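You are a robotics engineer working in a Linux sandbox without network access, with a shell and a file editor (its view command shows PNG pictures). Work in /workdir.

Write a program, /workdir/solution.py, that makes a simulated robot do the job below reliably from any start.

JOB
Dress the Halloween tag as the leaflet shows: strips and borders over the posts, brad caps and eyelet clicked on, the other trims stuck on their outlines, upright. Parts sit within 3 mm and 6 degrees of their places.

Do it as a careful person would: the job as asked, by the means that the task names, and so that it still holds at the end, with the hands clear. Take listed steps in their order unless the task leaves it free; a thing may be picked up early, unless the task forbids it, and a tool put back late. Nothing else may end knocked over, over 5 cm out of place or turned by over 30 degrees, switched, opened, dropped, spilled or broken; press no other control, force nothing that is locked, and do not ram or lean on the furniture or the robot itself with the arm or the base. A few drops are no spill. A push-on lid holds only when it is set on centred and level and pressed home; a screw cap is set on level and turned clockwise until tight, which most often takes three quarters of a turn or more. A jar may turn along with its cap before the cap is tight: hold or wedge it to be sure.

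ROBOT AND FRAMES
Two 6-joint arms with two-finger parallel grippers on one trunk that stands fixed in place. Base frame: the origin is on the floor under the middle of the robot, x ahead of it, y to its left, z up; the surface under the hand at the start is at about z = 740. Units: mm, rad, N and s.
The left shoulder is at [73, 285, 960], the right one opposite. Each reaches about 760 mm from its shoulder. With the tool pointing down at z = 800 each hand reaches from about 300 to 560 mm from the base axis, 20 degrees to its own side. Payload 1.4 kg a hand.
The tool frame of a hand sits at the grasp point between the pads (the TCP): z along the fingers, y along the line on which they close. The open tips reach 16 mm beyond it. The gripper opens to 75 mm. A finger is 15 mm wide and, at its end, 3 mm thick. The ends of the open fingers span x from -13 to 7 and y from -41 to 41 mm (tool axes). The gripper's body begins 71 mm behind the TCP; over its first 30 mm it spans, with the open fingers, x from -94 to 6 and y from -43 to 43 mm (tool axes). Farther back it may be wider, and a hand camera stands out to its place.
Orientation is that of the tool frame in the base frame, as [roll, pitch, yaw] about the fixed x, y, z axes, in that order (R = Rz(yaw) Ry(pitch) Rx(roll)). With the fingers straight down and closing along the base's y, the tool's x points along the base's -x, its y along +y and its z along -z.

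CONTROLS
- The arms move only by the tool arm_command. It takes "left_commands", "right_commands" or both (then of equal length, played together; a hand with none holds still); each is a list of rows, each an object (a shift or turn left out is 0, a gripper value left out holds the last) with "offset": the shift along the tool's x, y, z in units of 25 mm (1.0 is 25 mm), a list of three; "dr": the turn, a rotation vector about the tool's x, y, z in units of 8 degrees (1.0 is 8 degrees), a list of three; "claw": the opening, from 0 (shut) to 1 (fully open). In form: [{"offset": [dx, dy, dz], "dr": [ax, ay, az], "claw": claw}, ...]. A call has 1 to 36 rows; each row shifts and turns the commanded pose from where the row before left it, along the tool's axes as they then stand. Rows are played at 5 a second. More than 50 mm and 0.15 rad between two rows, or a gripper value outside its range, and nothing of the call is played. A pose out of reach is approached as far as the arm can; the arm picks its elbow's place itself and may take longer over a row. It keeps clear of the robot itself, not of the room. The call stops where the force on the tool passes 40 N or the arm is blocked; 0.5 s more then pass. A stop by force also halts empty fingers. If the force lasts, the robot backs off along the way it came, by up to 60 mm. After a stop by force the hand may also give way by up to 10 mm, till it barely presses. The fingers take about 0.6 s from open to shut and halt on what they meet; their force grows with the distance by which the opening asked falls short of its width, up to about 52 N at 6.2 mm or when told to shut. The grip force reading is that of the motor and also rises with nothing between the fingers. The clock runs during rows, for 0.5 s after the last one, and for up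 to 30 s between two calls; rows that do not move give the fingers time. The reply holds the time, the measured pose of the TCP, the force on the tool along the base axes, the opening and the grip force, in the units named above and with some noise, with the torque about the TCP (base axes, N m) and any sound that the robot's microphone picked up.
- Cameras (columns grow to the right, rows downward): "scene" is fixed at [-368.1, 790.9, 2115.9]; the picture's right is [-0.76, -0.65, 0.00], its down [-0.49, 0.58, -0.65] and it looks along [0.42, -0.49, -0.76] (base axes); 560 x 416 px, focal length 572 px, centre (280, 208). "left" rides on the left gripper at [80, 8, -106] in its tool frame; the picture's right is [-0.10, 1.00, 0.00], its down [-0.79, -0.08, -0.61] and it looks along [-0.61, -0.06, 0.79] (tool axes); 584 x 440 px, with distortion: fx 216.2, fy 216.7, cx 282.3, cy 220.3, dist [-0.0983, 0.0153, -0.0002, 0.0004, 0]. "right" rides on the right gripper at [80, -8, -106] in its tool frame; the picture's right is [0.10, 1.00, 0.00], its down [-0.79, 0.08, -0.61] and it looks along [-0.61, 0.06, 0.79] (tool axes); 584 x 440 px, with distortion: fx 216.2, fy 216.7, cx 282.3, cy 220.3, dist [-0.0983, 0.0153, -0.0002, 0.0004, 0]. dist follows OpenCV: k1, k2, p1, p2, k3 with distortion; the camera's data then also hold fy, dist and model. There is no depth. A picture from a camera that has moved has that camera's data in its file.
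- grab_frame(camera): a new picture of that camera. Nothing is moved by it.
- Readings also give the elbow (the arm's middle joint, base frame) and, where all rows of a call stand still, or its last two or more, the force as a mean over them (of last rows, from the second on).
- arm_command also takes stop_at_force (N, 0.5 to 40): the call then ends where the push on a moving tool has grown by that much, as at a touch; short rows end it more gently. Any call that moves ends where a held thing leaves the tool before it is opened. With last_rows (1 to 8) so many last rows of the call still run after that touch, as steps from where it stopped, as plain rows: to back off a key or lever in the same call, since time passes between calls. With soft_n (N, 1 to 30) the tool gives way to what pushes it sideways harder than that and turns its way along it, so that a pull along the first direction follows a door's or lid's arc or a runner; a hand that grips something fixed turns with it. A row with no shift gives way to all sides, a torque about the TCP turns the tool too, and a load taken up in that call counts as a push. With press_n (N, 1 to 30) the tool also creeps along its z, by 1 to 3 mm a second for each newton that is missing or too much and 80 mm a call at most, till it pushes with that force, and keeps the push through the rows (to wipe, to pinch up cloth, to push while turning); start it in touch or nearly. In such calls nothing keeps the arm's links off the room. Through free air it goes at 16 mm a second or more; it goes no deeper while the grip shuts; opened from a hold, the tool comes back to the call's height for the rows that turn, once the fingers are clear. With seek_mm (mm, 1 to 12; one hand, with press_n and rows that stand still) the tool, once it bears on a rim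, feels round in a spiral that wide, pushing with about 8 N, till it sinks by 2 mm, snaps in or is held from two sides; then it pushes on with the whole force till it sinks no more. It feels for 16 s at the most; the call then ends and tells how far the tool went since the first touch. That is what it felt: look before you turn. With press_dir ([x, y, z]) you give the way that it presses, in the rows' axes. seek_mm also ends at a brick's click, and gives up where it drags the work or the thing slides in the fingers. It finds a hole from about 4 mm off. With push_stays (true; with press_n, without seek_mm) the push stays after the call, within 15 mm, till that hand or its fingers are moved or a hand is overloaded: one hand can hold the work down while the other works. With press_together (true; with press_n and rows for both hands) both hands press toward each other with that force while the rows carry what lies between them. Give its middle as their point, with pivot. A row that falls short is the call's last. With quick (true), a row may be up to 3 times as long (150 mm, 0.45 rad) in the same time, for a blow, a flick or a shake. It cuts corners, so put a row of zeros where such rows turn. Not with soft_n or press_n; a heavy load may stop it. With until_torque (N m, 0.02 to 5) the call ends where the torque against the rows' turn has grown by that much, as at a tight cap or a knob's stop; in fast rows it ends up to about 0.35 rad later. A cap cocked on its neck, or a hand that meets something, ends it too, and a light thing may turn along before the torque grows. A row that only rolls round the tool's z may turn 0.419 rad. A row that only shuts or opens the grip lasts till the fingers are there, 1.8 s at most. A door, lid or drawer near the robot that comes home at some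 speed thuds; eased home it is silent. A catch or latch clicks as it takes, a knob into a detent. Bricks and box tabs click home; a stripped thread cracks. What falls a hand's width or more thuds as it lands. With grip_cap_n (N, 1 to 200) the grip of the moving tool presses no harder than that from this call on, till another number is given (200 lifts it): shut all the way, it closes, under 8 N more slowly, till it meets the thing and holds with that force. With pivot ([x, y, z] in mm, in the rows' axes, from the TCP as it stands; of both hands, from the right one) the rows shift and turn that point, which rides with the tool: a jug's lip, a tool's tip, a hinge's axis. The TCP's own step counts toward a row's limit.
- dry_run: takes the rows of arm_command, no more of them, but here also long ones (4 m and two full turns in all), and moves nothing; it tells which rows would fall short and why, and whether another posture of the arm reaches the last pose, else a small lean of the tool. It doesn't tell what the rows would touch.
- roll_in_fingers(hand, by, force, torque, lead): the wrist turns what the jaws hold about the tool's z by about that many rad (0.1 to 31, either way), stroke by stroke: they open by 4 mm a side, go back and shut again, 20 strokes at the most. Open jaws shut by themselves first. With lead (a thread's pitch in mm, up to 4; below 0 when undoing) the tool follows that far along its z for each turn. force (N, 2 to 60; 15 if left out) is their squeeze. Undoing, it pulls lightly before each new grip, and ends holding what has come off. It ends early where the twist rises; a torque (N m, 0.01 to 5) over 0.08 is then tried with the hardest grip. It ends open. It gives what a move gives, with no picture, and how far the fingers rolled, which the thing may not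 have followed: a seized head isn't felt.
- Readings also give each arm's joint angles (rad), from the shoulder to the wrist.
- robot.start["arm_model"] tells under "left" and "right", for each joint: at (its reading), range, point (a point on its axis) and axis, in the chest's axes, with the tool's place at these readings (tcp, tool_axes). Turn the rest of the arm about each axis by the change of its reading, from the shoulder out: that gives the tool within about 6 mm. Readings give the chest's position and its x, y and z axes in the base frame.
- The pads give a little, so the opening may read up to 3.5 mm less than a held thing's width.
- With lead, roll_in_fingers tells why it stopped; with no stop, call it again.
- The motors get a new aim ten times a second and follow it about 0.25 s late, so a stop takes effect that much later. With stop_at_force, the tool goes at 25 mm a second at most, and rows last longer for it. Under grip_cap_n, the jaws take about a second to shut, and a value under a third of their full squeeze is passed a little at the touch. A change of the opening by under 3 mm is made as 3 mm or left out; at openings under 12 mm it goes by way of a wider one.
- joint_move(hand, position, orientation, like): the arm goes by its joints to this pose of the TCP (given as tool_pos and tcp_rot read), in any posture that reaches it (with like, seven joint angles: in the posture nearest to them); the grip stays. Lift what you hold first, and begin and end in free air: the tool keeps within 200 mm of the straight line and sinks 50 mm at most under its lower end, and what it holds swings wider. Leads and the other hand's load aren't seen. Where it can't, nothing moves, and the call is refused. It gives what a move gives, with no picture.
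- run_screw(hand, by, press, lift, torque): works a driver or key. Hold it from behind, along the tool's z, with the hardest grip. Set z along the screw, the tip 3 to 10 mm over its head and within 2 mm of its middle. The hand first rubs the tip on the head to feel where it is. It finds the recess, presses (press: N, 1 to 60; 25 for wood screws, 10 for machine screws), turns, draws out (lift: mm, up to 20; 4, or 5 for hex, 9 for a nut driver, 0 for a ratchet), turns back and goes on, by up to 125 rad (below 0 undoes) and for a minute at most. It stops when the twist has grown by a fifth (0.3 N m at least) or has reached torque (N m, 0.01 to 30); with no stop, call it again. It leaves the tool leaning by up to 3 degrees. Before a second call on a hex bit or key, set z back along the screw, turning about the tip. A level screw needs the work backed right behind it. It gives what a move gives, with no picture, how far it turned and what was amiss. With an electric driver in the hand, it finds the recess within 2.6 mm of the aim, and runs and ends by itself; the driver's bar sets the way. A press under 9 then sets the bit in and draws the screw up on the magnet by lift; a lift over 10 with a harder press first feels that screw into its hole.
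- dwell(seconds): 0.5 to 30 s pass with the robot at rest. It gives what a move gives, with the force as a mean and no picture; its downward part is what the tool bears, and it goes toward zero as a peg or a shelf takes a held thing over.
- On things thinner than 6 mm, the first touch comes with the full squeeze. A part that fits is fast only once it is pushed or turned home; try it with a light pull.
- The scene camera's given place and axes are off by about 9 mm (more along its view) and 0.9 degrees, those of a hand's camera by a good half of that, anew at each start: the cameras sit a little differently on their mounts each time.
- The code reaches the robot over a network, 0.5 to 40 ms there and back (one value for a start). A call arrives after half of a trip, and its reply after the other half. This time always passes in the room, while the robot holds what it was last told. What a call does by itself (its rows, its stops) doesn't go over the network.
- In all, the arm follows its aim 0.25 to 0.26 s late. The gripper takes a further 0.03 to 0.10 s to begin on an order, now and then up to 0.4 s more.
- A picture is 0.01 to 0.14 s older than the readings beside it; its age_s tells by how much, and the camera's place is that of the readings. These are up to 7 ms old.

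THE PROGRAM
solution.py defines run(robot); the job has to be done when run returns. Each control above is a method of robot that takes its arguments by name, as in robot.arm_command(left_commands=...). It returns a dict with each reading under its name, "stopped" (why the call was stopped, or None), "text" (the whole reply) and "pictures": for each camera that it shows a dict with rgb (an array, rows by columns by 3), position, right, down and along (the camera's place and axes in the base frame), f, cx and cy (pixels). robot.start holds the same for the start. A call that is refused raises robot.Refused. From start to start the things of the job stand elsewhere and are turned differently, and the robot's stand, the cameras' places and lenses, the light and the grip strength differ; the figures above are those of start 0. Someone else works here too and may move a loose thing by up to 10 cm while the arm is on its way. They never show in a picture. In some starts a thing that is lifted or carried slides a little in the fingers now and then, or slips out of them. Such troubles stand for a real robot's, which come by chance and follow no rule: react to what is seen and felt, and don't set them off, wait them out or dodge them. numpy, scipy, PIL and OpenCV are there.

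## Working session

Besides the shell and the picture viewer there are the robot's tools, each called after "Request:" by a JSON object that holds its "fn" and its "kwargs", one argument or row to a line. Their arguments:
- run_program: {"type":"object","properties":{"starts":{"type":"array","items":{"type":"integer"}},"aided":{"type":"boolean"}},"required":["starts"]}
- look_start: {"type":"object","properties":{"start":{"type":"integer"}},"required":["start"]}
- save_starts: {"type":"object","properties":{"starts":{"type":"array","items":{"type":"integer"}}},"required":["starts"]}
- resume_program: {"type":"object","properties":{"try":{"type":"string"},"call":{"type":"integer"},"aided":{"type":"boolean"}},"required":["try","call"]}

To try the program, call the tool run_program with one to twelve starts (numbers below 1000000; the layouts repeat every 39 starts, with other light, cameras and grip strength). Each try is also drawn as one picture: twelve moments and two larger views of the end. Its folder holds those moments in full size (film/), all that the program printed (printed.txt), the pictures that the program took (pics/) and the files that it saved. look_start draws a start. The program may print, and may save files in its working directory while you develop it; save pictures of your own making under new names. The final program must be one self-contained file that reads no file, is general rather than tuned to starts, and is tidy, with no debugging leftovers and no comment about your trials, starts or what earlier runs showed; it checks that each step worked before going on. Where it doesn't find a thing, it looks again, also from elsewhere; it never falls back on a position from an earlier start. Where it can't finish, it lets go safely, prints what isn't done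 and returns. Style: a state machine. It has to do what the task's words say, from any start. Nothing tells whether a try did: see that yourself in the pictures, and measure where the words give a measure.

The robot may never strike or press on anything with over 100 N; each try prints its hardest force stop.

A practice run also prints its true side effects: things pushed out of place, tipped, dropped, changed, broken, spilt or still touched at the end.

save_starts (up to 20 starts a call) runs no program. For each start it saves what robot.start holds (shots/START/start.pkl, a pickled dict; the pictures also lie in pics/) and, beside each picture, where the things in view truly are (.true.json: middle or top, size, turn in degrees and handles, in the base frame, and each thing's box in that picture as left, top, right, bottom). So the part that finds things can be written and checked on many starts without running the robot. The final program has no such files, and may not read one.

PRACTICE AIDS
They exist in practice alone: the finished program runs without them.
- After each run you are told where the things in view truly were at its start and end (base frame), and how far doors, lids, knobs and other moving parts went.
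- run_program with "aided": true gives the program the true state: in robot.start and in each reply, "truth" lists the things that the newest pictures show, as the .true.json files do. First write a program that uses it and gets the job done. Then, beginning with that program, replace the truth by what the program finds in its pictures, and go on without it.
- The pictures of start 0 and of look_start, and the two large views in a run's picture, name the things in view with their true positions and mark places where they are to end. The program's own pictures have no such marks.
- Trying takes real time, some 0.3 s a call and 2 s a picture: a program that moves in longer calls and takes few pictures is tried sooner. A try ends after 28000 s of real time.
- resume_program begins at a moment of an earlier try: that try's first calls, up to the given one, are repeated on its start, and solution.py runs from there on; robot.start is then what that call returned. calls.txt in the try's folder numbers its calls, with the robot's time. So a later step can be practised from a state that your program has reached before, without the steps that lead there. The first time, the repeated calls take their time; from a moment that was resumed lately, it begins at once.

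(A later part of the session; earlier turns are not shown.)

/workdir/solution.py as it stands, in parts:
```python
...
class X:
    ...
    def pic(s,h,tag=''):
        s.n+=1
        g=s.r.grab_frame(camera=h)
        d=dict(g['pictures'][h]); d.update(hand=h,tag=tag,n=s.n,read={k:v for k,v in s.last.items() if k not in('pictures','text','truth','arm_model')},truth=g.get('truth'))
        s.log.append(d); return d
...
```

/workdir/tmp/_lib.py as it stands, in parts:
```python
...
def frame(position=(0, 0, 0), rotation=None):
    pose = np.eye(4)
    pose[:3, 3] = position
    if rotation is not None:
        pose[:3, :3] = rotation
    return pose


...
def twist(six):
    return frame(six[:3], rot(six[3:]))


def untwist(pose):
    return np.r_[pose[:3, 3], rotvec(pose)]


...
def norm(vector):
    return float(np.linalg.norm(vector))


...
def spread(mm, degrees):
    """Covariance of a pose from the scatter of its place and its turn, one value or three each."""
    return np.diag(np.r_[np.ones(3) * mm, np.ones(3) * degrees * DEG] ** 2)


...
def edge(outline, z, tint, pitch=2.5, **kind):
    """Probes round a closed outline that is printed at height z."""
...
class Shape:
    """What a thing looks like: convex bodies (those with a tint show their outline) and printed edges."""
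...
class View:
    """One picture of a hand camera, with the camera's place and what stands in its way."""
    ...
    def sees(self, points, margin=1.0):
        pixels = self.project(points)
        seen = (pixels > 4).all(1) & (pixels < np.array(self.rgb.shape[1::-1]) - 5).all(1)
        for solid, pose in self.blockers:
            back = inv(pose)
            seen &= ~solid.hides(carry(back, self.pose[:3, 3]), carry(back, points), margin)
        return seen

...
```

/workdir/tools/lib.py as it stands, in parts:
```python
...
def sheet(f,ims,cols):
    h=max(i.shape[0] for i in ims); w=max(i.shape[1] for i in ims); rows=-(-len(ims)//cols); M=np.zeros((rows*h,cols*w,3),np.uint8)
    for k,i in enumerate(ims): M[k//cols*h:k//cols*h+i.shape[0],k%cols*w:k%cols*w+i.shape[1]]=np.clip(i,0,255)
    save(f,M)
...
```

View /workdir/tmp/a.png

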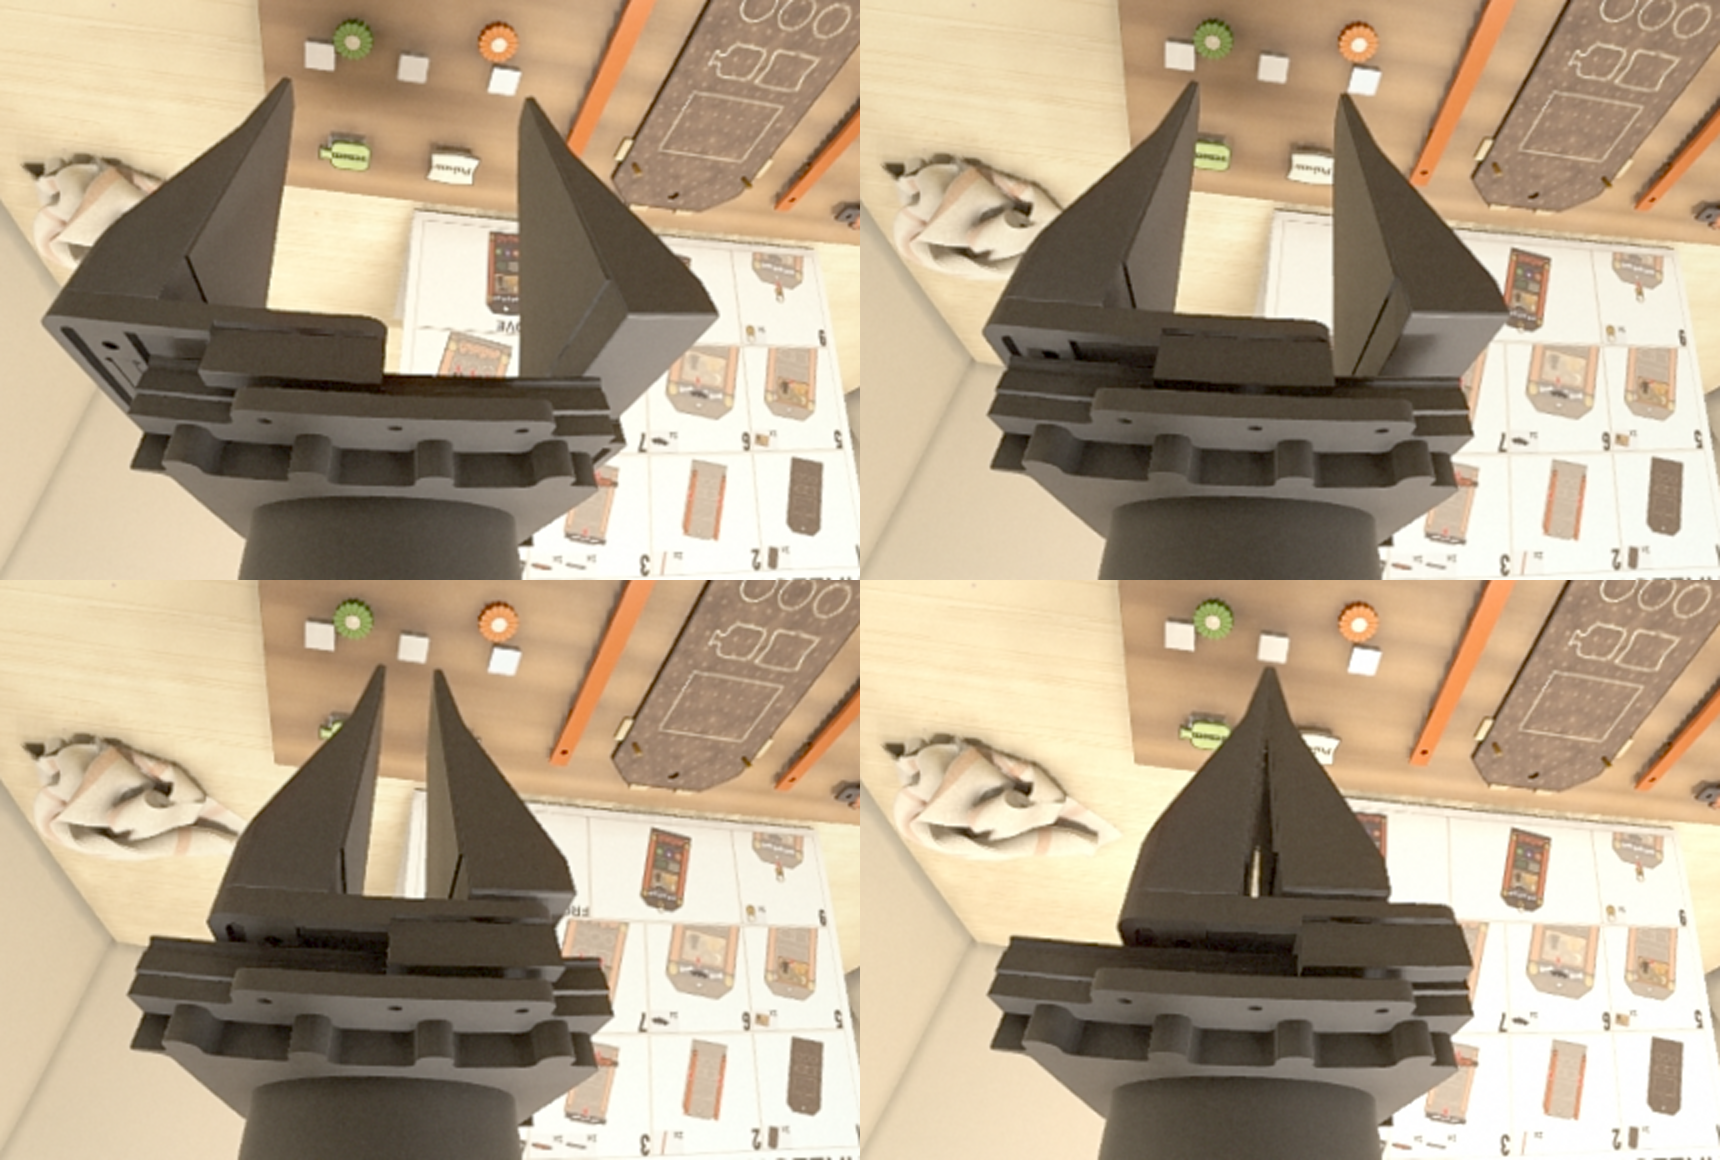

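```bash
cd /workdir; cat dev/e3.py; cat tools/fr.py tools/fr2.py tools/fr3.py tools/plt.py; ls runs/007_start0 runs/008_start0
```

```text
def run(robot):
    x=X(robot); out=[]
    cur={}
    for h,p in (('right',[380,-250,860]),('left',[440,120,840])):
        x.jm(h,p,pose()); cur[h]=ik(h,np.array(p,float),pose())
    q0=dict(cur)
    rng=np.random.default_rng(0)
    def go(d,tag,n=1):
        k={}
        for h in cur:
            q=q0[h]+d; k[h+'_commands']=[row(fk(h,cur[h]+(q-cur[h])*i/n),fk(h,cur[h]+(q-cur[h])*(i+1)/n)) for i in range(n)]; cur[h]=q
        x.last=robot.arm_command(**k)
        out.append((tag,d.copy(),{h:ik(h,*x.pr(h))-q0[h] for h in cur},{h:np.r_[x.last[h+'_force'],x.last[h+'_ft_torque']] for h in cur},x.last['t']))
    d=np.zeros(6); sg=np.array([1,-1,1,-1,1,1.])
    for s,n in ((1,12),(-1,24),(1,24),(-1,12)):
        for i in range(n): d=d+s*sg*0.003; go(d,'tri')
    for i in range(40):
        d=rng.uniform(-.04,.04,6); go(d,'rand',2)
        if i%8==0: go(d,'hold')
    pickle.dump(out,open('fr.pkl','wb'))
    x.jm('right',[250,-480,960],pose())
    h='left'
    for p,yaw,t in (([340,30,800],0,35),([330,35,795],-40,35),([460,30,800],-90,35),([330,100,795],-70,35),([300,215,800],0,35),([390,215,800],0,35),([370,215,800],-90,35),([470,215,800],0,35),([460,200,800],-90,35),([280,200,800],-90,35)):
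        if x.jm(h,np.array(p)+[0,0,40],pose(yaw,t)) and x.jm(h,p,pose(yaw,t)): x.pic(h,'low')
        x.cmd(h,[{'offset':[0,0,-1.5]}])
    x.jm('left',[250,480,960],pose())
    h='right'
    x.jm(h,[300,-300,900],pose())
    for p,yaw,t in (([310,-200,800],0,35),([370,-250,800],0,35),([420,-270,800],0,35),([500,-245,800],0,35),([260,-290,795],70,35),([300,-60,800],70,35),([480,-40,800],80,35),([400,-240,800],80,35),([280,-320,790],0,0),([330,-190,790],0,0),([410,-290,790],0,0)):
        if x.jm(h,np.array(p)+[0,0,40],pose(yaw,t)) and x.jm(h,p,pose(yaw,t)): x.pic(h,'low')
        x.cmd(h,[{'offset':[0,0,-1.5]}])
    x.save()
import sys,pickle; sys.path.insert(0,'tools')
from plt import *
o=pickle.load(open(sys.argv[1],'rb')); ims=[]
d=np.array([r[1] for r in o])*1000; tag=np.array([r[0] for r in o])
for h in ('left','right'):
    q=np.array([r[2][h] for r in o])*1000; k=tag=='tri'; r=np.where(tag=='rand')[0]
    for j in range(6): ims.append(plot([(d[k,j],(d-q)[k,j]),(d[r,j]-q[r-1,j],(d-q)[r,j],0)],title=f'{h} j{j}'))
    r=np.where(tag=='hold')[0]; print((q[r]-q[r-1]).round(1))
sheet('tmp/a.png',ims,3)
import sys,pickle,glob; sys.path.insert(0,'dev')
from xlib import *
for f in sorted(glob.glob(sys.argv[1]+'*/fr.pkl')):
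    o=pickle.load(open(f,'rb')); print(f)
    for h in ('left','right'):
      for key in sorted(set((r[0],r[1]) for r in o)):
        e=np.array([r[4][h] for r in o if (r[0],r[1])==key])*1000
        print(' ',h,key,'mean',e.mean(0).round(1),'std',e.std(0).round(1))
import sys,pickle,glob; sys.path.insert(0,'dev'); sys.path.insert(0,'tools')
from xlib import *
from plt import *
ims=[]
for f in sorted(glob.glob(sys.argv[1]+'*/fr.pkl'))[:2]:
    o=[r for r in pickle.load(open(f,'rb')) if r[0]>0]
    for h,p in (('right',[380,-250,860]),('left',[440,120,840])):
        q0=ik(h,np.array(p,float),pose())
        e=np.array([r[4][h] for r in o]); d=np.array([r[3] for r in o])
        c=np.array([fk(h,q0+a+b)[0]-fk(h,q0+a)[0] for a,b in zip(d,e)]); print(h,q0,c.mean(0),c.std(0))
        for j in (0,1,2,3): ims.append(plot([((d+e)[:,j]*1e3,e[:,j]*1e3,0)],300,200,title=f'{h} j{j}'))
        ims.append(plot([(np.arange(len(c)),c[:,k]) for k in range(3)],300,200))
sheet('tmp/a.png',ims,5)
import numpy as np, cv2
def plot(series,w=380,h=300,title=''):
    im=np.full((h,w,3),255,np.uint8)
    X=np.concatenate([s[0] for s in series]); Y=np.concatenate([s[1] for s in series])
    x0,x1,y0,y1=X.min(),X.max()+1e-9,Y.min(),Y.max()+1e-9
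    f=lambda x,y:(int(10+(x-x0)/(x1-x0)*(w-20)),int(h-10-(y-y0)/(y1-y0)*(h-30)))
    if y0<0<y1: cv2.line(im,f(x0,0),f(x1,0),(200,200,200))
    if x0<0<x1: cv2.line(im,f(0,y0),f(0,y1),(200,200,200))
    for k,s in enumerate(series):
        c=[(200,0,0),(0,0,220),(0,150,0),(0,150,200)][k%4]; p=[f(a,b) for a,b in zip(s[0],s[1])]
        for q in p: cv2.circle(im,q,2,c,-1)
        if len(s)<3:
            for a,b in zip(p,p[1:]): cv2.line(im,a,b,c)
    cv2.putText(im,f'{title} x[{x0:.3g},{x1:.3g}] y[{y0:.3g},{y1:.3g}]',(4,12),0,.42,(0,0,0),1)
    return im
def sheet(f,ims,cols):
    while len(ims)%cols: ims.append(ims[0]*0)
    cv2.imwrite(f,np.vstack([np.hstack(ims[i:i+cols]) for i in range(0,len(ims),cols)]))
runs/007_start0:
calls.txt
film
film.png
pics
printed.txt
solution.py

runs/008_start0:
calls.txt
film
film.png
fr.pkl
pics
printed.txt
solution.py
```

```bash
cd /workdir; ls runs/006_start0; python3 tools/fr.py runs/006_start0/fr.pkl; python3 tools/fr2.py runs/008 | head -20
```

```text
calls.txt
film
film.png
fr.pkl
log.pkl
pics
printed.txt
solution.py
[[ 0.   0.2 -0.2 -1.8  0.9  0.9]
 [ 0.2  1.2 -1.   1.7 -0.7  0.2]
 [-0.1  0.3 -0.9  0.6  0.  -0.1]
 [-0.1  1.2 -1.5  1.2 -0.4 -0.2]
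 [ 0.7  0.5 -0.9  1.2  1.9 -1.3]]
[[ 0.   0.   0.   0.   0.   0. ]
 [-1.8  0.6 -1.4  0.8  0.  -0.8]
 [ 1.3 -0.9  0.8 -1.7  2.3 -0.7]
 [-0.7  1.8 -2.9  0.1  0.1  1.3]
 [-0.   0.5 -0.3 -0.2  0.  -0. ]]
runs/008_start0/fr.pkl
  left (0, 0) mean [ 0.1  6.4 -8.   4.7 -0.1  0.9] std [2.9 7.7 9.3 7.  4.7 5.1]
  left (1.5, 6) mean [-0.3  7.  -6.8  5.7 -1.6  1.2] std [0.8 3.6 8.1 6.  1.6 2.6]
  left (1.5, 12) mean [-0.2  5.3 -5.5  4.5 -0.9  1. ] std [1.1 1.9 5.9 4.1 1.4 2.2]
  left (2, 20) mean [-0.3  6.5 -8.4  6.8 -1.   1. ] std [1.  2.7 5.4 3.3 1.  1.6]
  left (2.5, 6) mean [-0.2  6.3 -5.7  5.9 -0.8  0.9] std [1.3 2.8 6.4 4.2 1.8 2.2]
  left (2.5, 12) mean [-0.2  7.1 -8.8  8.  -0.4  1.9] std [1.2 3.4 8.2 4.8 1.5 2.9]
  right (0, 0) mean [-0.6  3.4 -2.7  1.   1.5 -0.1] std [3.1 6.9 6.9 5.3 5.4 5.3]
  right (1.5, 6) mean [-0.6  6.1 -4.   2.3  0.5  1.3] std [1.  3.5 3.5 2.6 1.5 2.1]
  right (1.5, 12) mean [-0.5  5.5 -2.9  2.4  1.3  0.9] std [1.1 2.3 3.2 2.1 1.1 2.3]
  right (2, 20) mean [-0.6  6.1 -4.   3.   0.7  0.3] std [1.4 2.  3.1 2.3 1.1 1.8]
  right (2.5, 6) mean [-0.1  5.1 -4.3  4.3  1.2  0.3] std [1.6 2.7 3.5 3.5 1.7 2.8]
  right (2.5, 12) mean [-0.2  6.1 -4.1  3.1  1.4  1.2] std [1.5 2.4 3.5 2.3 1.6 3. ]
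runs/008_start1/fr.pkl
  left (0, 0) mean [ 0.3 -3.9  0.9  2.3 -2.8  3.3] std [ 4.5 10.   7.6  4.5  4.7  5.6]
  left (1.5, 6) mean [ 1.1  0.5  4.1 -0.8  0.2  1.6] std [1.1 4.1 5.3 4.2 2.5 2.1]
  left (1.5, 12) mean [ 0.4 -1.9  5.5 -0.3  0.6  1.7] std [1.1 2.9 4.1 3.2 1.8 2.8]
  left (2, 20) mean [ 1.2 -1.5  3.6  0.7 -0.8  1.6] std [1.6 3.2 5.8 4.2 1.4 2.7]
  left (2.5, 6) mean [ 0.3 -0.8  5.8  0.1  0.1  0.9] std [1.9 2.4 2.8 3.8 1.7 2.7]
  left (2.5, 12) mean [ 1.4 -1.1  5.9 -0.8  0.1  0.1] std [1.6 3.1 4.1 2.9 1.2 2.1]
```

View /workdir/tmp/a.png

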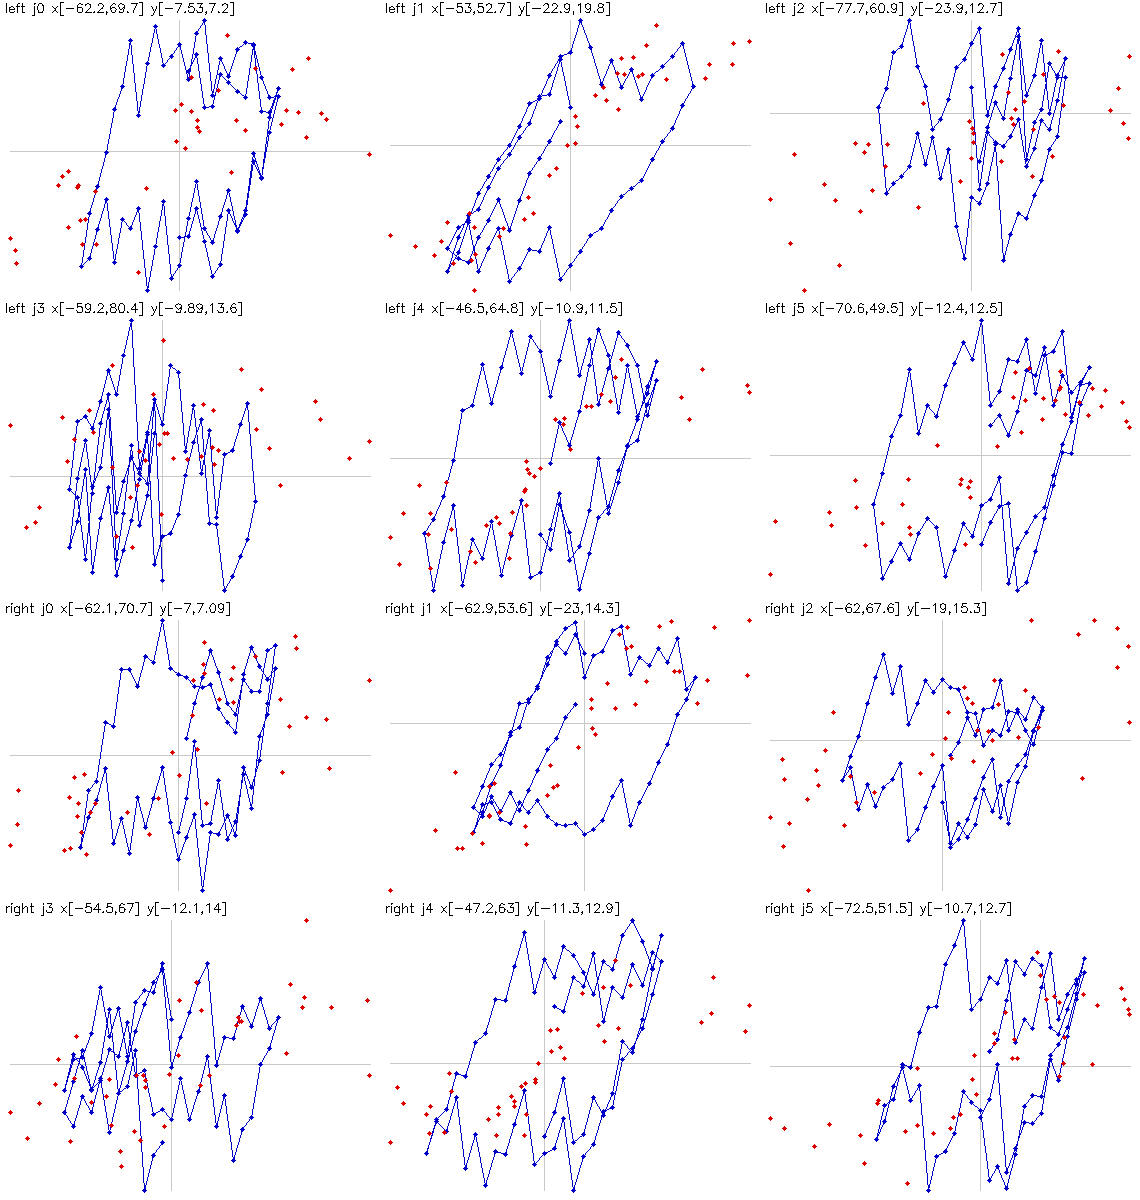

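```bash
cd /workdir; cat > src/d_arm.py <<'E'


# ---------------------------------------------------------------- one arm

JOINT_LOW = np.array([-2.583, -1.536, 0.035, -1.536, 0.035, -2.059])
JOINT_HIGH = np.array([3.019, 2.059, 3.054, 1.536, 3.107, 2.059])
UPPER_ARM, FOREARM, ELBOW_BEND, WRIST, TOOL = 264.0, 252.24, 0.2402, 74.0, np.array([44.0, 0.0, 166.3])
FRICTION = np.array([5, 16, -11, -8, 9, 9]) * 1e-3      # how far each joint trails its aim
STIFFNESS = np.array([80, 80, 80, 10, 10, 10]) * 1e3    # N mm per rad
FULL_GAP = 75.0

# What the readings do not tell: one vector of errors, learnt from pictures of the tag.
OFFSET, PLAY, SAG, BASE, MOUNT = slice(0, 6), slice(6, 12), slice(12, 15), slice(15, 21), slice(21, 27)
ERROR_SIZES = np.r_[[0.04] * 6, [0.0015] * 6, [0.004] * 3, [8] * 3, [0.02] * 3, [5] * 3, [0.012] * 3]


def spin(axis, angle):
    c, s = math.cos(angle), math.sin(angle)
    return np.array([[[1, 0, 0], [0, c, -s], [0, s, c]], [[c, 0, s], [0, 1, 0], [-s, 0, c]],
                     [[c, -s, 0], [s, c, 0], [0, 0, 1]]][axis])


def tool_turn(yaw, tilt=0.0, roll=0.0):
    """Fingers down, then leant: tilt swings them away from the camera, roll lowers one of them."""
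    return spin(2, yaw) @ spin(1, -tilt) @ spin(0, roll) @ np.diag([-1.0, 1.0, -1.0])


def links(sign, q):
    """The tool's pose in the base frame, and each joint's axis and a point on it."""
    turn = spin(2, sign * q[0])
    points, axes = [np.array([60.0, -300.0 * sign, 960.0])], [sign * EZ] + [turn[:, 1]] * 3
    points.append(points[0] + 20 * turn[:, 0])
    for angle, link in zip(q[1:4], ((0, 0, UPPER_ARM), (-60, 0, 245), (0, 0, WRIST))):
        turn = turn @ spin(1, angle)
        points.append(points[-1] + turn @ link)
    axes.append(sign * turn[:, 0])
    turn = turn @ spin(0, sign * (q[4] - math.pi / 2)) @ spin(2, sign * q[5])
    return frame(points[-1] + turn @ TOOL, turn), np.array(axes + [sign * turn[:, 2]]), np.array(points + points[-1:])


def joints_of(sign, pose):
    """Joint angles for a tool pose in the base frame, or None when the arm is too short."""
    wrist = pose[:3, 3] - pose[:3, :3] @ TOOL - (60.0, -300.0 * sign, 960.0)
    heading = math.atan2(wrist[1], wrist[0])
    turn = spin(2, -heading) @ pose[:3, :3]
    pitch = (math.atan2(turn[0, 2], turn[2, 2]) + 1) % (2 * math.pi) - 1
    out, up = math.hypot(wrist[0], wrist[1]) - WRIST * math.sin(pitch) - 20, wrist[2] - WRIST * math.cos(pitch)
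    bend = (out * out + up * up - UPPER_ARM ** 2 - FOREARM ** 2) / (2 * UPPER_ARM * FOREARM)
    if abs(bend) > 1:
        return None
    elbow = math.acos(bend)
    shoulder = math.atan2(out, up) - math.atan2(FOREARM * math.sin(elbow), UPPER_ARM + FOREARM * bend)
    return np.array([sign * heading, shoulder, elbow + ELBOW_BEND, pitch - shoulder - elbow - ELBOW_BEND,
                     math.pi / 2 - sign * math.asin(np.clip(turn[1, 2], -1, 1)),
                     sign * math.atan2(turn[1, 0], turn[1, 1])])


def weight_on_joints(q):
    """Rough gravity torque on shoulder, elbow and wrist, N m."""
    lean = np.sin(np.cumsum(q[1:4]) - (0, ELBOW_BEND, 0))
    return np.cumsum((lean * (8.5, 5.0, 1.0))[::-1])[::-1]


def camera_given(picture):
    u, _, v = np.linalg.svd(np.array([picture["right"], picture["down"], picture["along"]]).T)
    return frame(picture["position"], u @ v)


class Arm:
    """Moves one hand to true poses in the tag's frame, and learns its own errors from what it sees."""

    def __init__(self, robot, side):
        self.robot, self.side, self.sign = robot, side, -1 if side == "left" else 1
        self.errors, self.cov = np.zeros(len(ERROR_SIZES)), np.diag(ERROR_SIZES ** 2)
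        self.from_base = np.eye(4)
        self.q = None
        self.note(robot.start)
        self.aim = self.q.copy()
        self.given_mount = inv(links(self.sign, self.q)[0]) @ camera_given(robot.start["pictures"][side])

    def note(self, reply):
        side = self.side
        self.reply = reply
        self.gap, self.squeeze = reply[side + "_finger_gap"], reply[side + "_finger_force"]
        self.moved_to(frame(reply[side + "_tool_pos"], Rotation.from_euler("xyz", reply[side + "_tcp_rot"]).as_matrix()))

    def moved_to(self, reading):
        """Take a new reading; the play of each joint is forgotten as it turns."""
        q = joints_of(self.sign, reading)
        if q is None:
            q = np.delete(self.reply[self.side + "_joint angles"], 2)
        if self.q is not None:
            keep = np.ones(len(self.errors))
            keep[PLAY] = 0.9 * np.exp(-abs(q - self.q) / 0.3)
            self.errors *= keep
            self.cov = self.cov * np.outer(keep, keep) + np.diag((1 - keep ** 2) * ERROR_SIZES ** 2)
        self.q = q

    def joint_errors(self, q, errors):
        return errors[OFFSET] + errors[PLAY] + np.r_[0, errors[SAG] * weight_on_joints(q), 0, 0]

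    def base(self, errors):
        hub = frame((60.0, -300.0 * self.sign, 960.0))
        return self.from_base @ hub @ twist(errors[BASE]) @ inv(hub)

    def pose_at(self, q, errors=None):
        errors = self.errors if errors is None else errors
        return self.base(errors) @ links(self.sign, q + self.joint_errors(q, errors))[0]

    def mount(self, errors=None):
        return self.given_mount @ twist((self.errors if errors is None else errors)[MOUNT])

    @property
    def pose(self):
        return self.pose_at(self.q)

    def joints_for(self, pose):
        """The readings at which the tool truly has this pose, or None."""
        q = joints_of(self.sign, inv(self.base(self.errors)) @ pose)
        return None if q is None else q - self.joint_errors(q, self.errors)

    def learn(self, view, shape, place, reaches, least=0.5):
        """Fit a shape whose place, as the camera should see it, follows from the errors."""
        here = place(self.errors)
        steps = np.diag(ERROR_SIZES * 1e-3)
        rate = np.array([untwist(inv(here) @ place(self.errors + step)) for step in steps]).T / np.diag(steps)
        doubt = rate @ self.cov @ rate.T + spread(0.1, 0.03)
        view.pose = np.eye(4)
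        fit = view.fit(shape, here, doubt, reaches)
        if fit.score < least or fit.count < 30:
            return fit
        gain = self.cov @ rate.T @ np.linalg.inv(doubt)
        self.errors = self.errors + gain @ untwist(inv(here) @ fit.pose)
        self.cov = self.cov - gain @ (doubt - fit.cov) @ gain.T
        return fit

    def camera(self, errors=None):
        return self.pose_at(self.q, errors) @ self.mount(errors)

    def snap(self):
        picture = self.robot.grab_frame(camera=self.side)["pictures"][self.side]
        self.moved_to(camera_given(picture) @ inv(self.given_mount))
        view = View(picture)
        view.pose = self.camera()
        return view

    def play(self, aims, claws=None, **options):
        """Send the arm through these joint aims, as rows that keep within a row's limits."""
        rows = []
        for aim, claw in zip(aims, claws or itertools.repeat(None)):
            step = untwist(inv(links(self.sign, self.aim)[0]) @ links(self.sign, aim)[0])
            count = int(max(norm(step[:3]) / 40, norm(step[3:]) / 0.12, abs(aim - self.aim).max() / 0.15)) + 1
            poses = [links(self.sign, q)[0] for q in np.linspace(self.aim, aim, count + 1)]
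            for before, after in zip(poses, poses[1:]):
                step = untwist(inv(before) @ after)
                rows.append({"offset": (step[:3] / 25).tolist(), "dr": (step[3:] / (8 * DEG)).tolist()})
                if claw is not None:
                    rows[-1]["claw"] = float(np.clip(claw / FULL_GAP, 0, 1))
            self.aim = np.array(aim)
        for first in range(0, len(rows), 36):
            self.note(self.robot.arm_command(**{self.side + "_commands": rows[first:first + 36]}, **options))
            if self.reply["stopped"]:
                self.aim = self.q.copy()
                return False
        return True

    def shaken(self, q, count=8, strength=1.5):
        """Aims that swing about q and die away, so that friction leaves no joint behind."""
        return [q + FRICTION * strength * (1 - 0.85 * k / count) * (-1) ** k for k in range(count)] + [q, q]
E
cat > dev/x1.py <<'E'


import pickle, time
np.set_printoptions(precision=2,suppress=True,linewidth=200)
LOG=[]
def rec(arm,view,tag,**k):
    LOG.append(dict(side=arm.side,tag=tag,rgb=view.rgb.astype(np.uint8),focal=view.focal,centre=view.centre,dist=view.dist,pose=view.pose.copy(),q=arm.q.copy(),aim=arm.aim.copy(),gap=arm.gap,tool=arm.pose,mount=arm.mount(),given=arm.given_mount,reply={k:v for k,v in arm.reply.items() if k not in('pictures','truth','arm_model')},**k))
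def look(arm,tag,reaches=(5,3,2,1.5),**k):
    v=arm.snap(); f=arm.learn(v,TAG,lambda e:inv(arm.camera(e)),reaches,0.35); v.pose=inv(f.pose) if f.score>.35 else arm.camera(); rec(arm,v,tag,score=f.score,count=f.count,**k); print(arm.side,tag,'%.2f'%f.score,f.count,arm.pose[:3,3]); return v
def go(arm,p,yaw=0,tilt=0,roll=0,claw=None,shake=True):
    q=arm.joints_for(frame(p,tool_turn(yaw*DEG,tilt*DEG,roll*DEG)))
    if q is None or (q<JOINT_LOW).any() or (q>JOINT_HIGH).any(): print('no ik',p,yaw,tilt,roll); return False
    a=[q]+(arm.shaken(q) if shake else [q])
    if not arm.play(a,[claw]*len(a)): print('STOP',arm.reply['stopped']); return False
    if shake: arm.aim=arm.q.copy()
    return True
def acquire(arm):
    v=arm.snap(); best=None
    OUT=Shape([],edge(TAG_OUTLINE,0,DARK,5),0.15)
    for dx in (-24,-12,0,12,24):
        for dy in (-24,-12,0,12,24):
            f=v.fit(OUT,frame((dx,dy,0)),spread(20,4),(12,8,5,3)); f=v.fit(TAG,f.pose,spread(5,2),(4,3,2,1.5))
            if best is None or f.count>best.count: best=f
    print('acq',best.score,best.count,untwist(best.pose))
    T=inv(v.pose)@best.pose
    for k in range(3):
        here=inv(arm.camera()); steps=np.diag(ERROR_SIZES*1e-3)
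        rate=np.array([untwist(inv(here)@inv(arm.camera(arm.errors+s))) for s in steps]).T/np.diag(steps)
        arm.errors=arm.errors+arm.cov@rate.T@np.linalg.solve(rate@arm.cov@rate.T,untwist(inv(here)@T))
E
cat > dev/e5.py <<'E'
def run(robot):
    L,R=Arm(robot,'left'),Arm(robot,'right')
    for a in (L,R): a.from_base=frame((-390,15,-753))
    try:
        go(R,(-120,-420,200),0,10,shake=False)
        go(L,(20,10,90),-20,0); acquire(L); look(L,'cal')
        for p,y,t,r in (((10,0,60),-50,20,0),((0,20,50),20,15,0),((-20,0,50),-30,-20,0),((0,0,50),-30,10,20)):
            go(L,p,y,t,r); look(L,'cal',(12,8,5,3,2,1.5))
        go(L,(0,150,110),0,10)
        for c in (75,50,25,0):
            L.play([L.aim]*3,[c]*3); look(L,'claw')
        go(L,(0,0,70),-20,0,shake=False)
        for y,t,r in ((-20,0,0),(-20,15,0),(-20,30,0),(-20,38,0),(-20,-12,0),(-20,-22,0),(-20,10,25),(-20,10,-25)):
            if not go(L,(-20,0,30),y,t,r): continue
            look(L,'hover'); go(L,(-20,0,-4),y,t,r,shake=False); look(L,'touch',ang=(y,t,r))
            if t in (0,30):
                q=L.q.copy(); P,ax,pt=links(L.sign,q); Jv=np.cross(ax,P[:3,3]-pt)
                for F in (5,10,15,20,25,30):
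                    ok=L.play([q+Jv@(-EZ*F)/STIFFNESS]*3); look(L,'press',F=F); print(F,L.reply['left_force'],L.reply['left_ft_torque'],(L.aim-L.q)*1000,L.reply['stopped'])
                    if not ok: break
            go(L,(-20,0,40),y,t,r,shake=False)
        L.play([L.aim]*2,[40]*2)
        go(L,(0,60,60),0,0)
        go(R,(-40,-60,120),40,20); go(L,(0,200,90),0,0,shake=False); go(R,(-20,-20,110),40,10); acquire(R); look(R,'cal')
        for p,y,t,r in (((0,-20,70),70,30,0),((0,-20,70),0,20,0)):
            go(R,p,y,t,r); look(R,'cal',(12,8,5,3,2,1.5))
        go(R,(-30,-100,170),85,35)
        for p,y,t in (((-30,70,50),0,0),((-30,60,50),-90,0),((-30,90,50),-45,0),((-30,110,50),60,0),((0,80,60),0,40)):
            if go(L,p,y,t): look(L,'seen'); look(R,'sees')
    finally:
        pickle.dump(LOG,open('log.pkl','wb'))
E
cat src/*.py dev/x1.py dev/e5.py > solution.py; python3 -c "import solution"
```

```text
(no output)
```

Request:
{"fn": "run_program", "kwargs": {
  "starts": [0]
}}

```text
start 0: the program ran to its end; ended at 136 s after 107 calls; force stops 0; side effects: none; picture: runs/009_start0/film.png
truly, at the start (base frame, mm): glitter strip middle [390.0, 90.0, 757.0], turned -90.0 degrees; glitter strip middle [390.0, -120.0, 757.0], turned -90.0 degrees; pumpkin border middle [490.0, 215.0, 757.0], turned -90.0 degrees; bone border middle [425.0, 215.0, 757.0], turned -90.0 degrees; cat picture middle [350.0, 215.0, 759.0], turned -90.0 degrees; poison label middle [485.0, -205.0, 760.0], turned -90.0 degrees; venom label middle [485.0, -285.0, 760.0], turned -90.0 degrees; paper rosette middle [383.0, -196.0, 755.0], turned -39.0 degrees; paper rosette middle [352.0, -312.0, 755.0], turned -60.0 degrees; paper rosette middle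 [395.0, -284.0, 755.0], turned -72.0 degrees; chipboard bat middle [266.0, 215.0, 760.0], turned -90.0 degrees; brad cap middle [284.0, -222.0, 754.0], turned 178.0 degrees; brad cap middle [287.0, -164.0, 754.0], turned 36.0 degrees; brad cap middle [333.0, -174.0, 754.0], turned 35.0 degrees; brad cap middle [313.0, -414.0, 746.0], turned 134.0 degrees; tufted eyelet middle [256.0, -314.0, 757.0], turned -168.0 degrees
truly, at the end (base frame, mm): glitter strip middle [390.0, 90.0, 757.0], turned -90.0 degrees; glitter strip middle [390.0, -120.0, 757.0], turned -90.0 degrees; pumpkin border middle [490.0, 215.0, 757.0], turned -90.0 degrees; bone border middle [425.0, 215.0, 757.0], turned -90.0 degrees; cat picture middle [350.0, 215.0, 759.0], turned -90.0 degrees; poison label middle [485.0, -205.0, 760.0], turned -90.0 degrees; venom label middle [485.0, -285.0, 760.0], turned -90.0 degrees; paper rosette middle [383.0, -196.0, 755.0], turned -39.0 degrees; paper rosette middle [352.0, -312.0, 755.0], turned -60.0 degrees; paper rosette middle [395.0, -284.0, 755.0], turned -72.0 degrees; chipboard bat middle [266.0, 215.0, 760.0], turned -90.0 degrees; brad cap middle [287.0, -164.0, 754.0], turned 36.0 degrees; tufted eyelet middle [256.0, -312.0, 757.0], turned 110.0 degrees; jumbo tag middle [390.0, -15.0, 756.0], turned -90.0 degrees; tag project board middle [375.0, -15.0, 748.0], turned -90.0 degrees; tag leaflet middle [650.0, -15.0, 873.0], turned -90.0 degrees
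19.68  -0.98] None
left press 0.69 476 [-13.55  -3.63  14.48]
15 [1.4, -0.7, 14.9] [0.06, 0.06, 0.0] [  1.15  76.73  40.19 -51.65  28.87  -2.32] None
left press 0.69 475 [-13.42  -3.62  14.51]
20 [-0.2, 0.7, 18.7] [0.05, 0.07, -0.02] [  1.8   99.35  56.04 -70.68  39.26  -2.54] None
left press 0.69 473 [-13.43  -3.55  14.64]
25 [0.5, 0.5, 23.5] [0.05, 0.07, 0.0] [  2.41 130.36  57.9  -77.86  50.16  -2.73] None
left press 0.69 475 [-13.6   -3.52  14.45]
30 [0.4, -0.7, 28.3] [0.02, 0.08, 0.0] [   1.37  152.41   72.67 -101.5    60.65   -3.89] None
left hover 0.71 493 [-21.45   2.3   24.33]
left touch 0.68 467 [-16.84  -2.42  15.48]
left hover 0.76 510 [-20.1    1.36  28.91]
left touch 0.75 475 [-14.7   -4.59  15.53]
left press 0.74 470 [-14.91  -4.44  15.64]
5 [-0.4, -0.2, 5.7] [0.03, -0.01, -0.03] [ 1.89 30.18 10.76 46.49 -5.24  2.65] None
left press 0.73 464 [-15.08  -4.45  15.68]
10 [0.7, -0.8, 10.2] [0.03, -0.05, -0.02] [  1.46  57.03  26.21  85.91 -10.06   3.61] None
left press 0.74 467 [-15.13  -4.43  15.53]
15 [0.1, -0.8, 14.7] [-0.02, -0.05, 0.01] [  1.05  83.37  35.97 132.65 -16.37   2.66] None
left press 0.73 458 [-15.22  -4.39  15.52]
20 [-0.5, -0.3, 19.5] [0.03, -0.06, 0.0] [  1.35 109.5   50.41 171.71 -22.62   2.9 ] None
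left press 0.17 105 [-17.67  -2.32  12.66]
25 [1.1, -1.1, 22.2] [0.0, -0.07, 0.06] [  0.72 129.45  76.06 191.81 -29.06   2.44] None
left press 0.15 92 [-19.98  -0.64   7.33]
30 [0.4, -0.7, 25.3] [-0.01, -0.12, 0.03] [ -0.72 144.61  92.89 231.98 -36.41   1.81] None
left hover 0.79 494 [-21.4    0.74  27.5 ]
left touch 0.72 434 [-15.23  -6.18  14.86]
left hover 0.67 477 [-19.7   -2.28  31.33]
left touch 0.65 457 [-18.41  -3.13  16.02]
no ik (-20, 0, 30) -20 -22 0
left hover 0.66 458 [-19.87   2.54  24.77]
left touch 0.65 446 [-16.35  -2.53  15.5 ]
left hover 0.72 501 [-21.29  -0.73  30.63]
left touch 0.67 462 [-16.32  -4.17  15.1 ]
acq 0.906030855539972 646 [-0.69 -9.86  2.12  0.01  0.03 -0.04]
right cal 0.91 646 [-19.75 -10.41 109.19]
right cal 0.90 645 [  0.47 -23.31  72.06]
right cal 0.88 551 [  1.92 -21.97  71.24]
left seen 0.69 496 [-30.91  70.6   46.97]
right sees 0.85 608 [-31.53 -98.81 167.86]
left seen 0.64 456 [-29.29  62.3   50.61]
right sees 0.84 603 [-31.43 -98.81 168.08]
left seen 0.60 433 [-28.68  89.27  50.38]
right sees 0.85 610 [-31.39 -98.82 168.19]
left seen 0.90 462 [-31.71 110.63  50.34]
right sees 0.86 618 [-31.28 -98.82 168.31]
left seen 0.81 475 [ 1.09 79.79 60.48]
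right sees 0.86 618 [-31.25 -98.84 168.42]
```

```bash
cd /workdir; head -40 runs/009_start0/printed.txt; cat >> tools/lib.py <<'E'
def mkview(d):
    v=View(dict(rgb=d['rgb'],f=d['focal'][0],fy=d['focal'][1],cx=d['centre'][0]+.5,cy=d['centre'][1]+.5,dist=d['dist'])); v.pose=d['pose'].copy(); return v
gam=lambda im,g=.6:255*(np.clip(im,0,255)/255.)**g
big=lambda im,s:cv2.resize(np.asarray(im,np.float32),None,fx=s,fy=s,interpolation=cv2.INTER_CUBIC)
E
cat > tools/t2.py <<'E'
exec(open('/workdir/tools/lib.py').read())
L=pickle.load(open('runs/009_start0/log.pkl','rb'))
C=[d for d in L if d['tag']=='sees']
sheet('tmp/a.png',[big(gam(d['rgb'][0:330,120:450]),2) for d in C]+[big(gam([d for d in L if d['tag']=='press'][-1]['rgb'][0:330,120:450]),2)],3)
E
python3 tools/t2.py
```

```text
acq 0.9195230998509687 617 [-7.19 -0.77  5.74 -0.02  0.02  0.02]
left cal 0.92 616 [23.72  9.82 83.51]
left cal 0.87 594 [ 8.05  3.93 58.91]
left cal 0.86 542 [-1.05 18.4  52.25]
no ik (-20, 0, 50) -30 -20 0
left cal 0.85 540 [-1.04 18.4  52.26]
left cal 0.87 589 [-0.03  1.6  49.56]
left claw 0.86 584 [ -0.45 148.98 108.54]
left claw 0.87 595 [ -1.33 149.2  108.52]
left claw 0.87 597 [ -1.18 149.34 108.47]
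left claw 0.87 593 [ -1.11 149.43 108.47]
left hover 0.70 488 [-19.     1.82  30.22]
left touch 0.68 467 [-13.66  -3.65  14.28]
left press 0.68 471 [-13.63  -3.54  14.47]
5 [0.0, 0.9, 4.0] [-0.01, 0.05, -0.02] [  0.97  27.35  13.02 -17.62   9.16  -0.66] None
left press 0.69 473 [-13.45  -3.55  14.5 ]
10 [0.9, -1.7, 9.5] [0.04, 0.03, 0.01] [  2.99  51.95  26.17 -33.36  19.68  -0.98] None
left press 0.69 476 [-13.55  -3.63  14.48]
15 [1.4, -0.7, 14.9] [0.06, 0.06, 0.0] [  1.15  76.73  40.19 -51.65  28.87  -2.32] None
left press 0.69 475 [-13.42  -3.62  14.51]
20 [-0.2, 0.7, 18.7] [0.05, 0.07, -0.02] [  1.8   99.35  56.04 -70.68  39.26  -2.54] None
left press 0.69 473 [-13.43  -3.55  14.64]
25 [0.5, 0.5, 23.5] [0.05, 0.07, 0.0] [  2.41 130.36  57.9  -77.86  50.16  -2.73] None
left press 0.69 475 [-13.6   -3.52  14.45]
30 [0.4, -0.7, 28.3] [0.02, 0.08, 0.0] [   1.37  152.41   72.67 -101.5    60.65   -3.89] None
left hover 0.71 493 [-21.45   2.3   24.33]
left touch 0.68 467 [-16.84  -2.42  15.48]
left hover 0.76 510 [-20.1    1.36  28.91]
left touch 0.75 475 [-14.7   -4.59  15.53]
left press 0.74 470 [-14.91  -4.44  15.64]
5 [-0.4, -0.2, 5.7] [0.03, -0.01, -0.03] [ 1.89 30.18 10.76 46.49 -5.24  2.65] None
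left press 0.73 464 [-15.08  -4.45  15.68]
10 [0.7, -0.8, 10.2] [0.03, -0.05, -0.02] [  1.46  57.03  26.21  85.91 -10.06   3.61] None
left press 0.74 467 [-15.13  -4.43  15.53]
15 [0.1, -0.8, 14.7] [-0.02, -0.05, 0.01] [  1.05  83.37  35.97 132.65 -16.37   2.66] None
left press 0.73 458 [-15.22  -4.39  15.52]
20 [-0.5, -0.3, 19.5] [0.03, -0.06, 0.0] [  1.35 109.5   50.41 171.71 -22.62   2.9 ] None
left press 0.17 105 [-17.67  -2.32  12.66]
25 [1.1, -1.1, 22.2] [0.0, -0.07, 0.06] [  0.72 129.45  76.06 191.81 -29.06   2.44] None
left press 0.15 92 [-19.98  -0.64   7.33]
```

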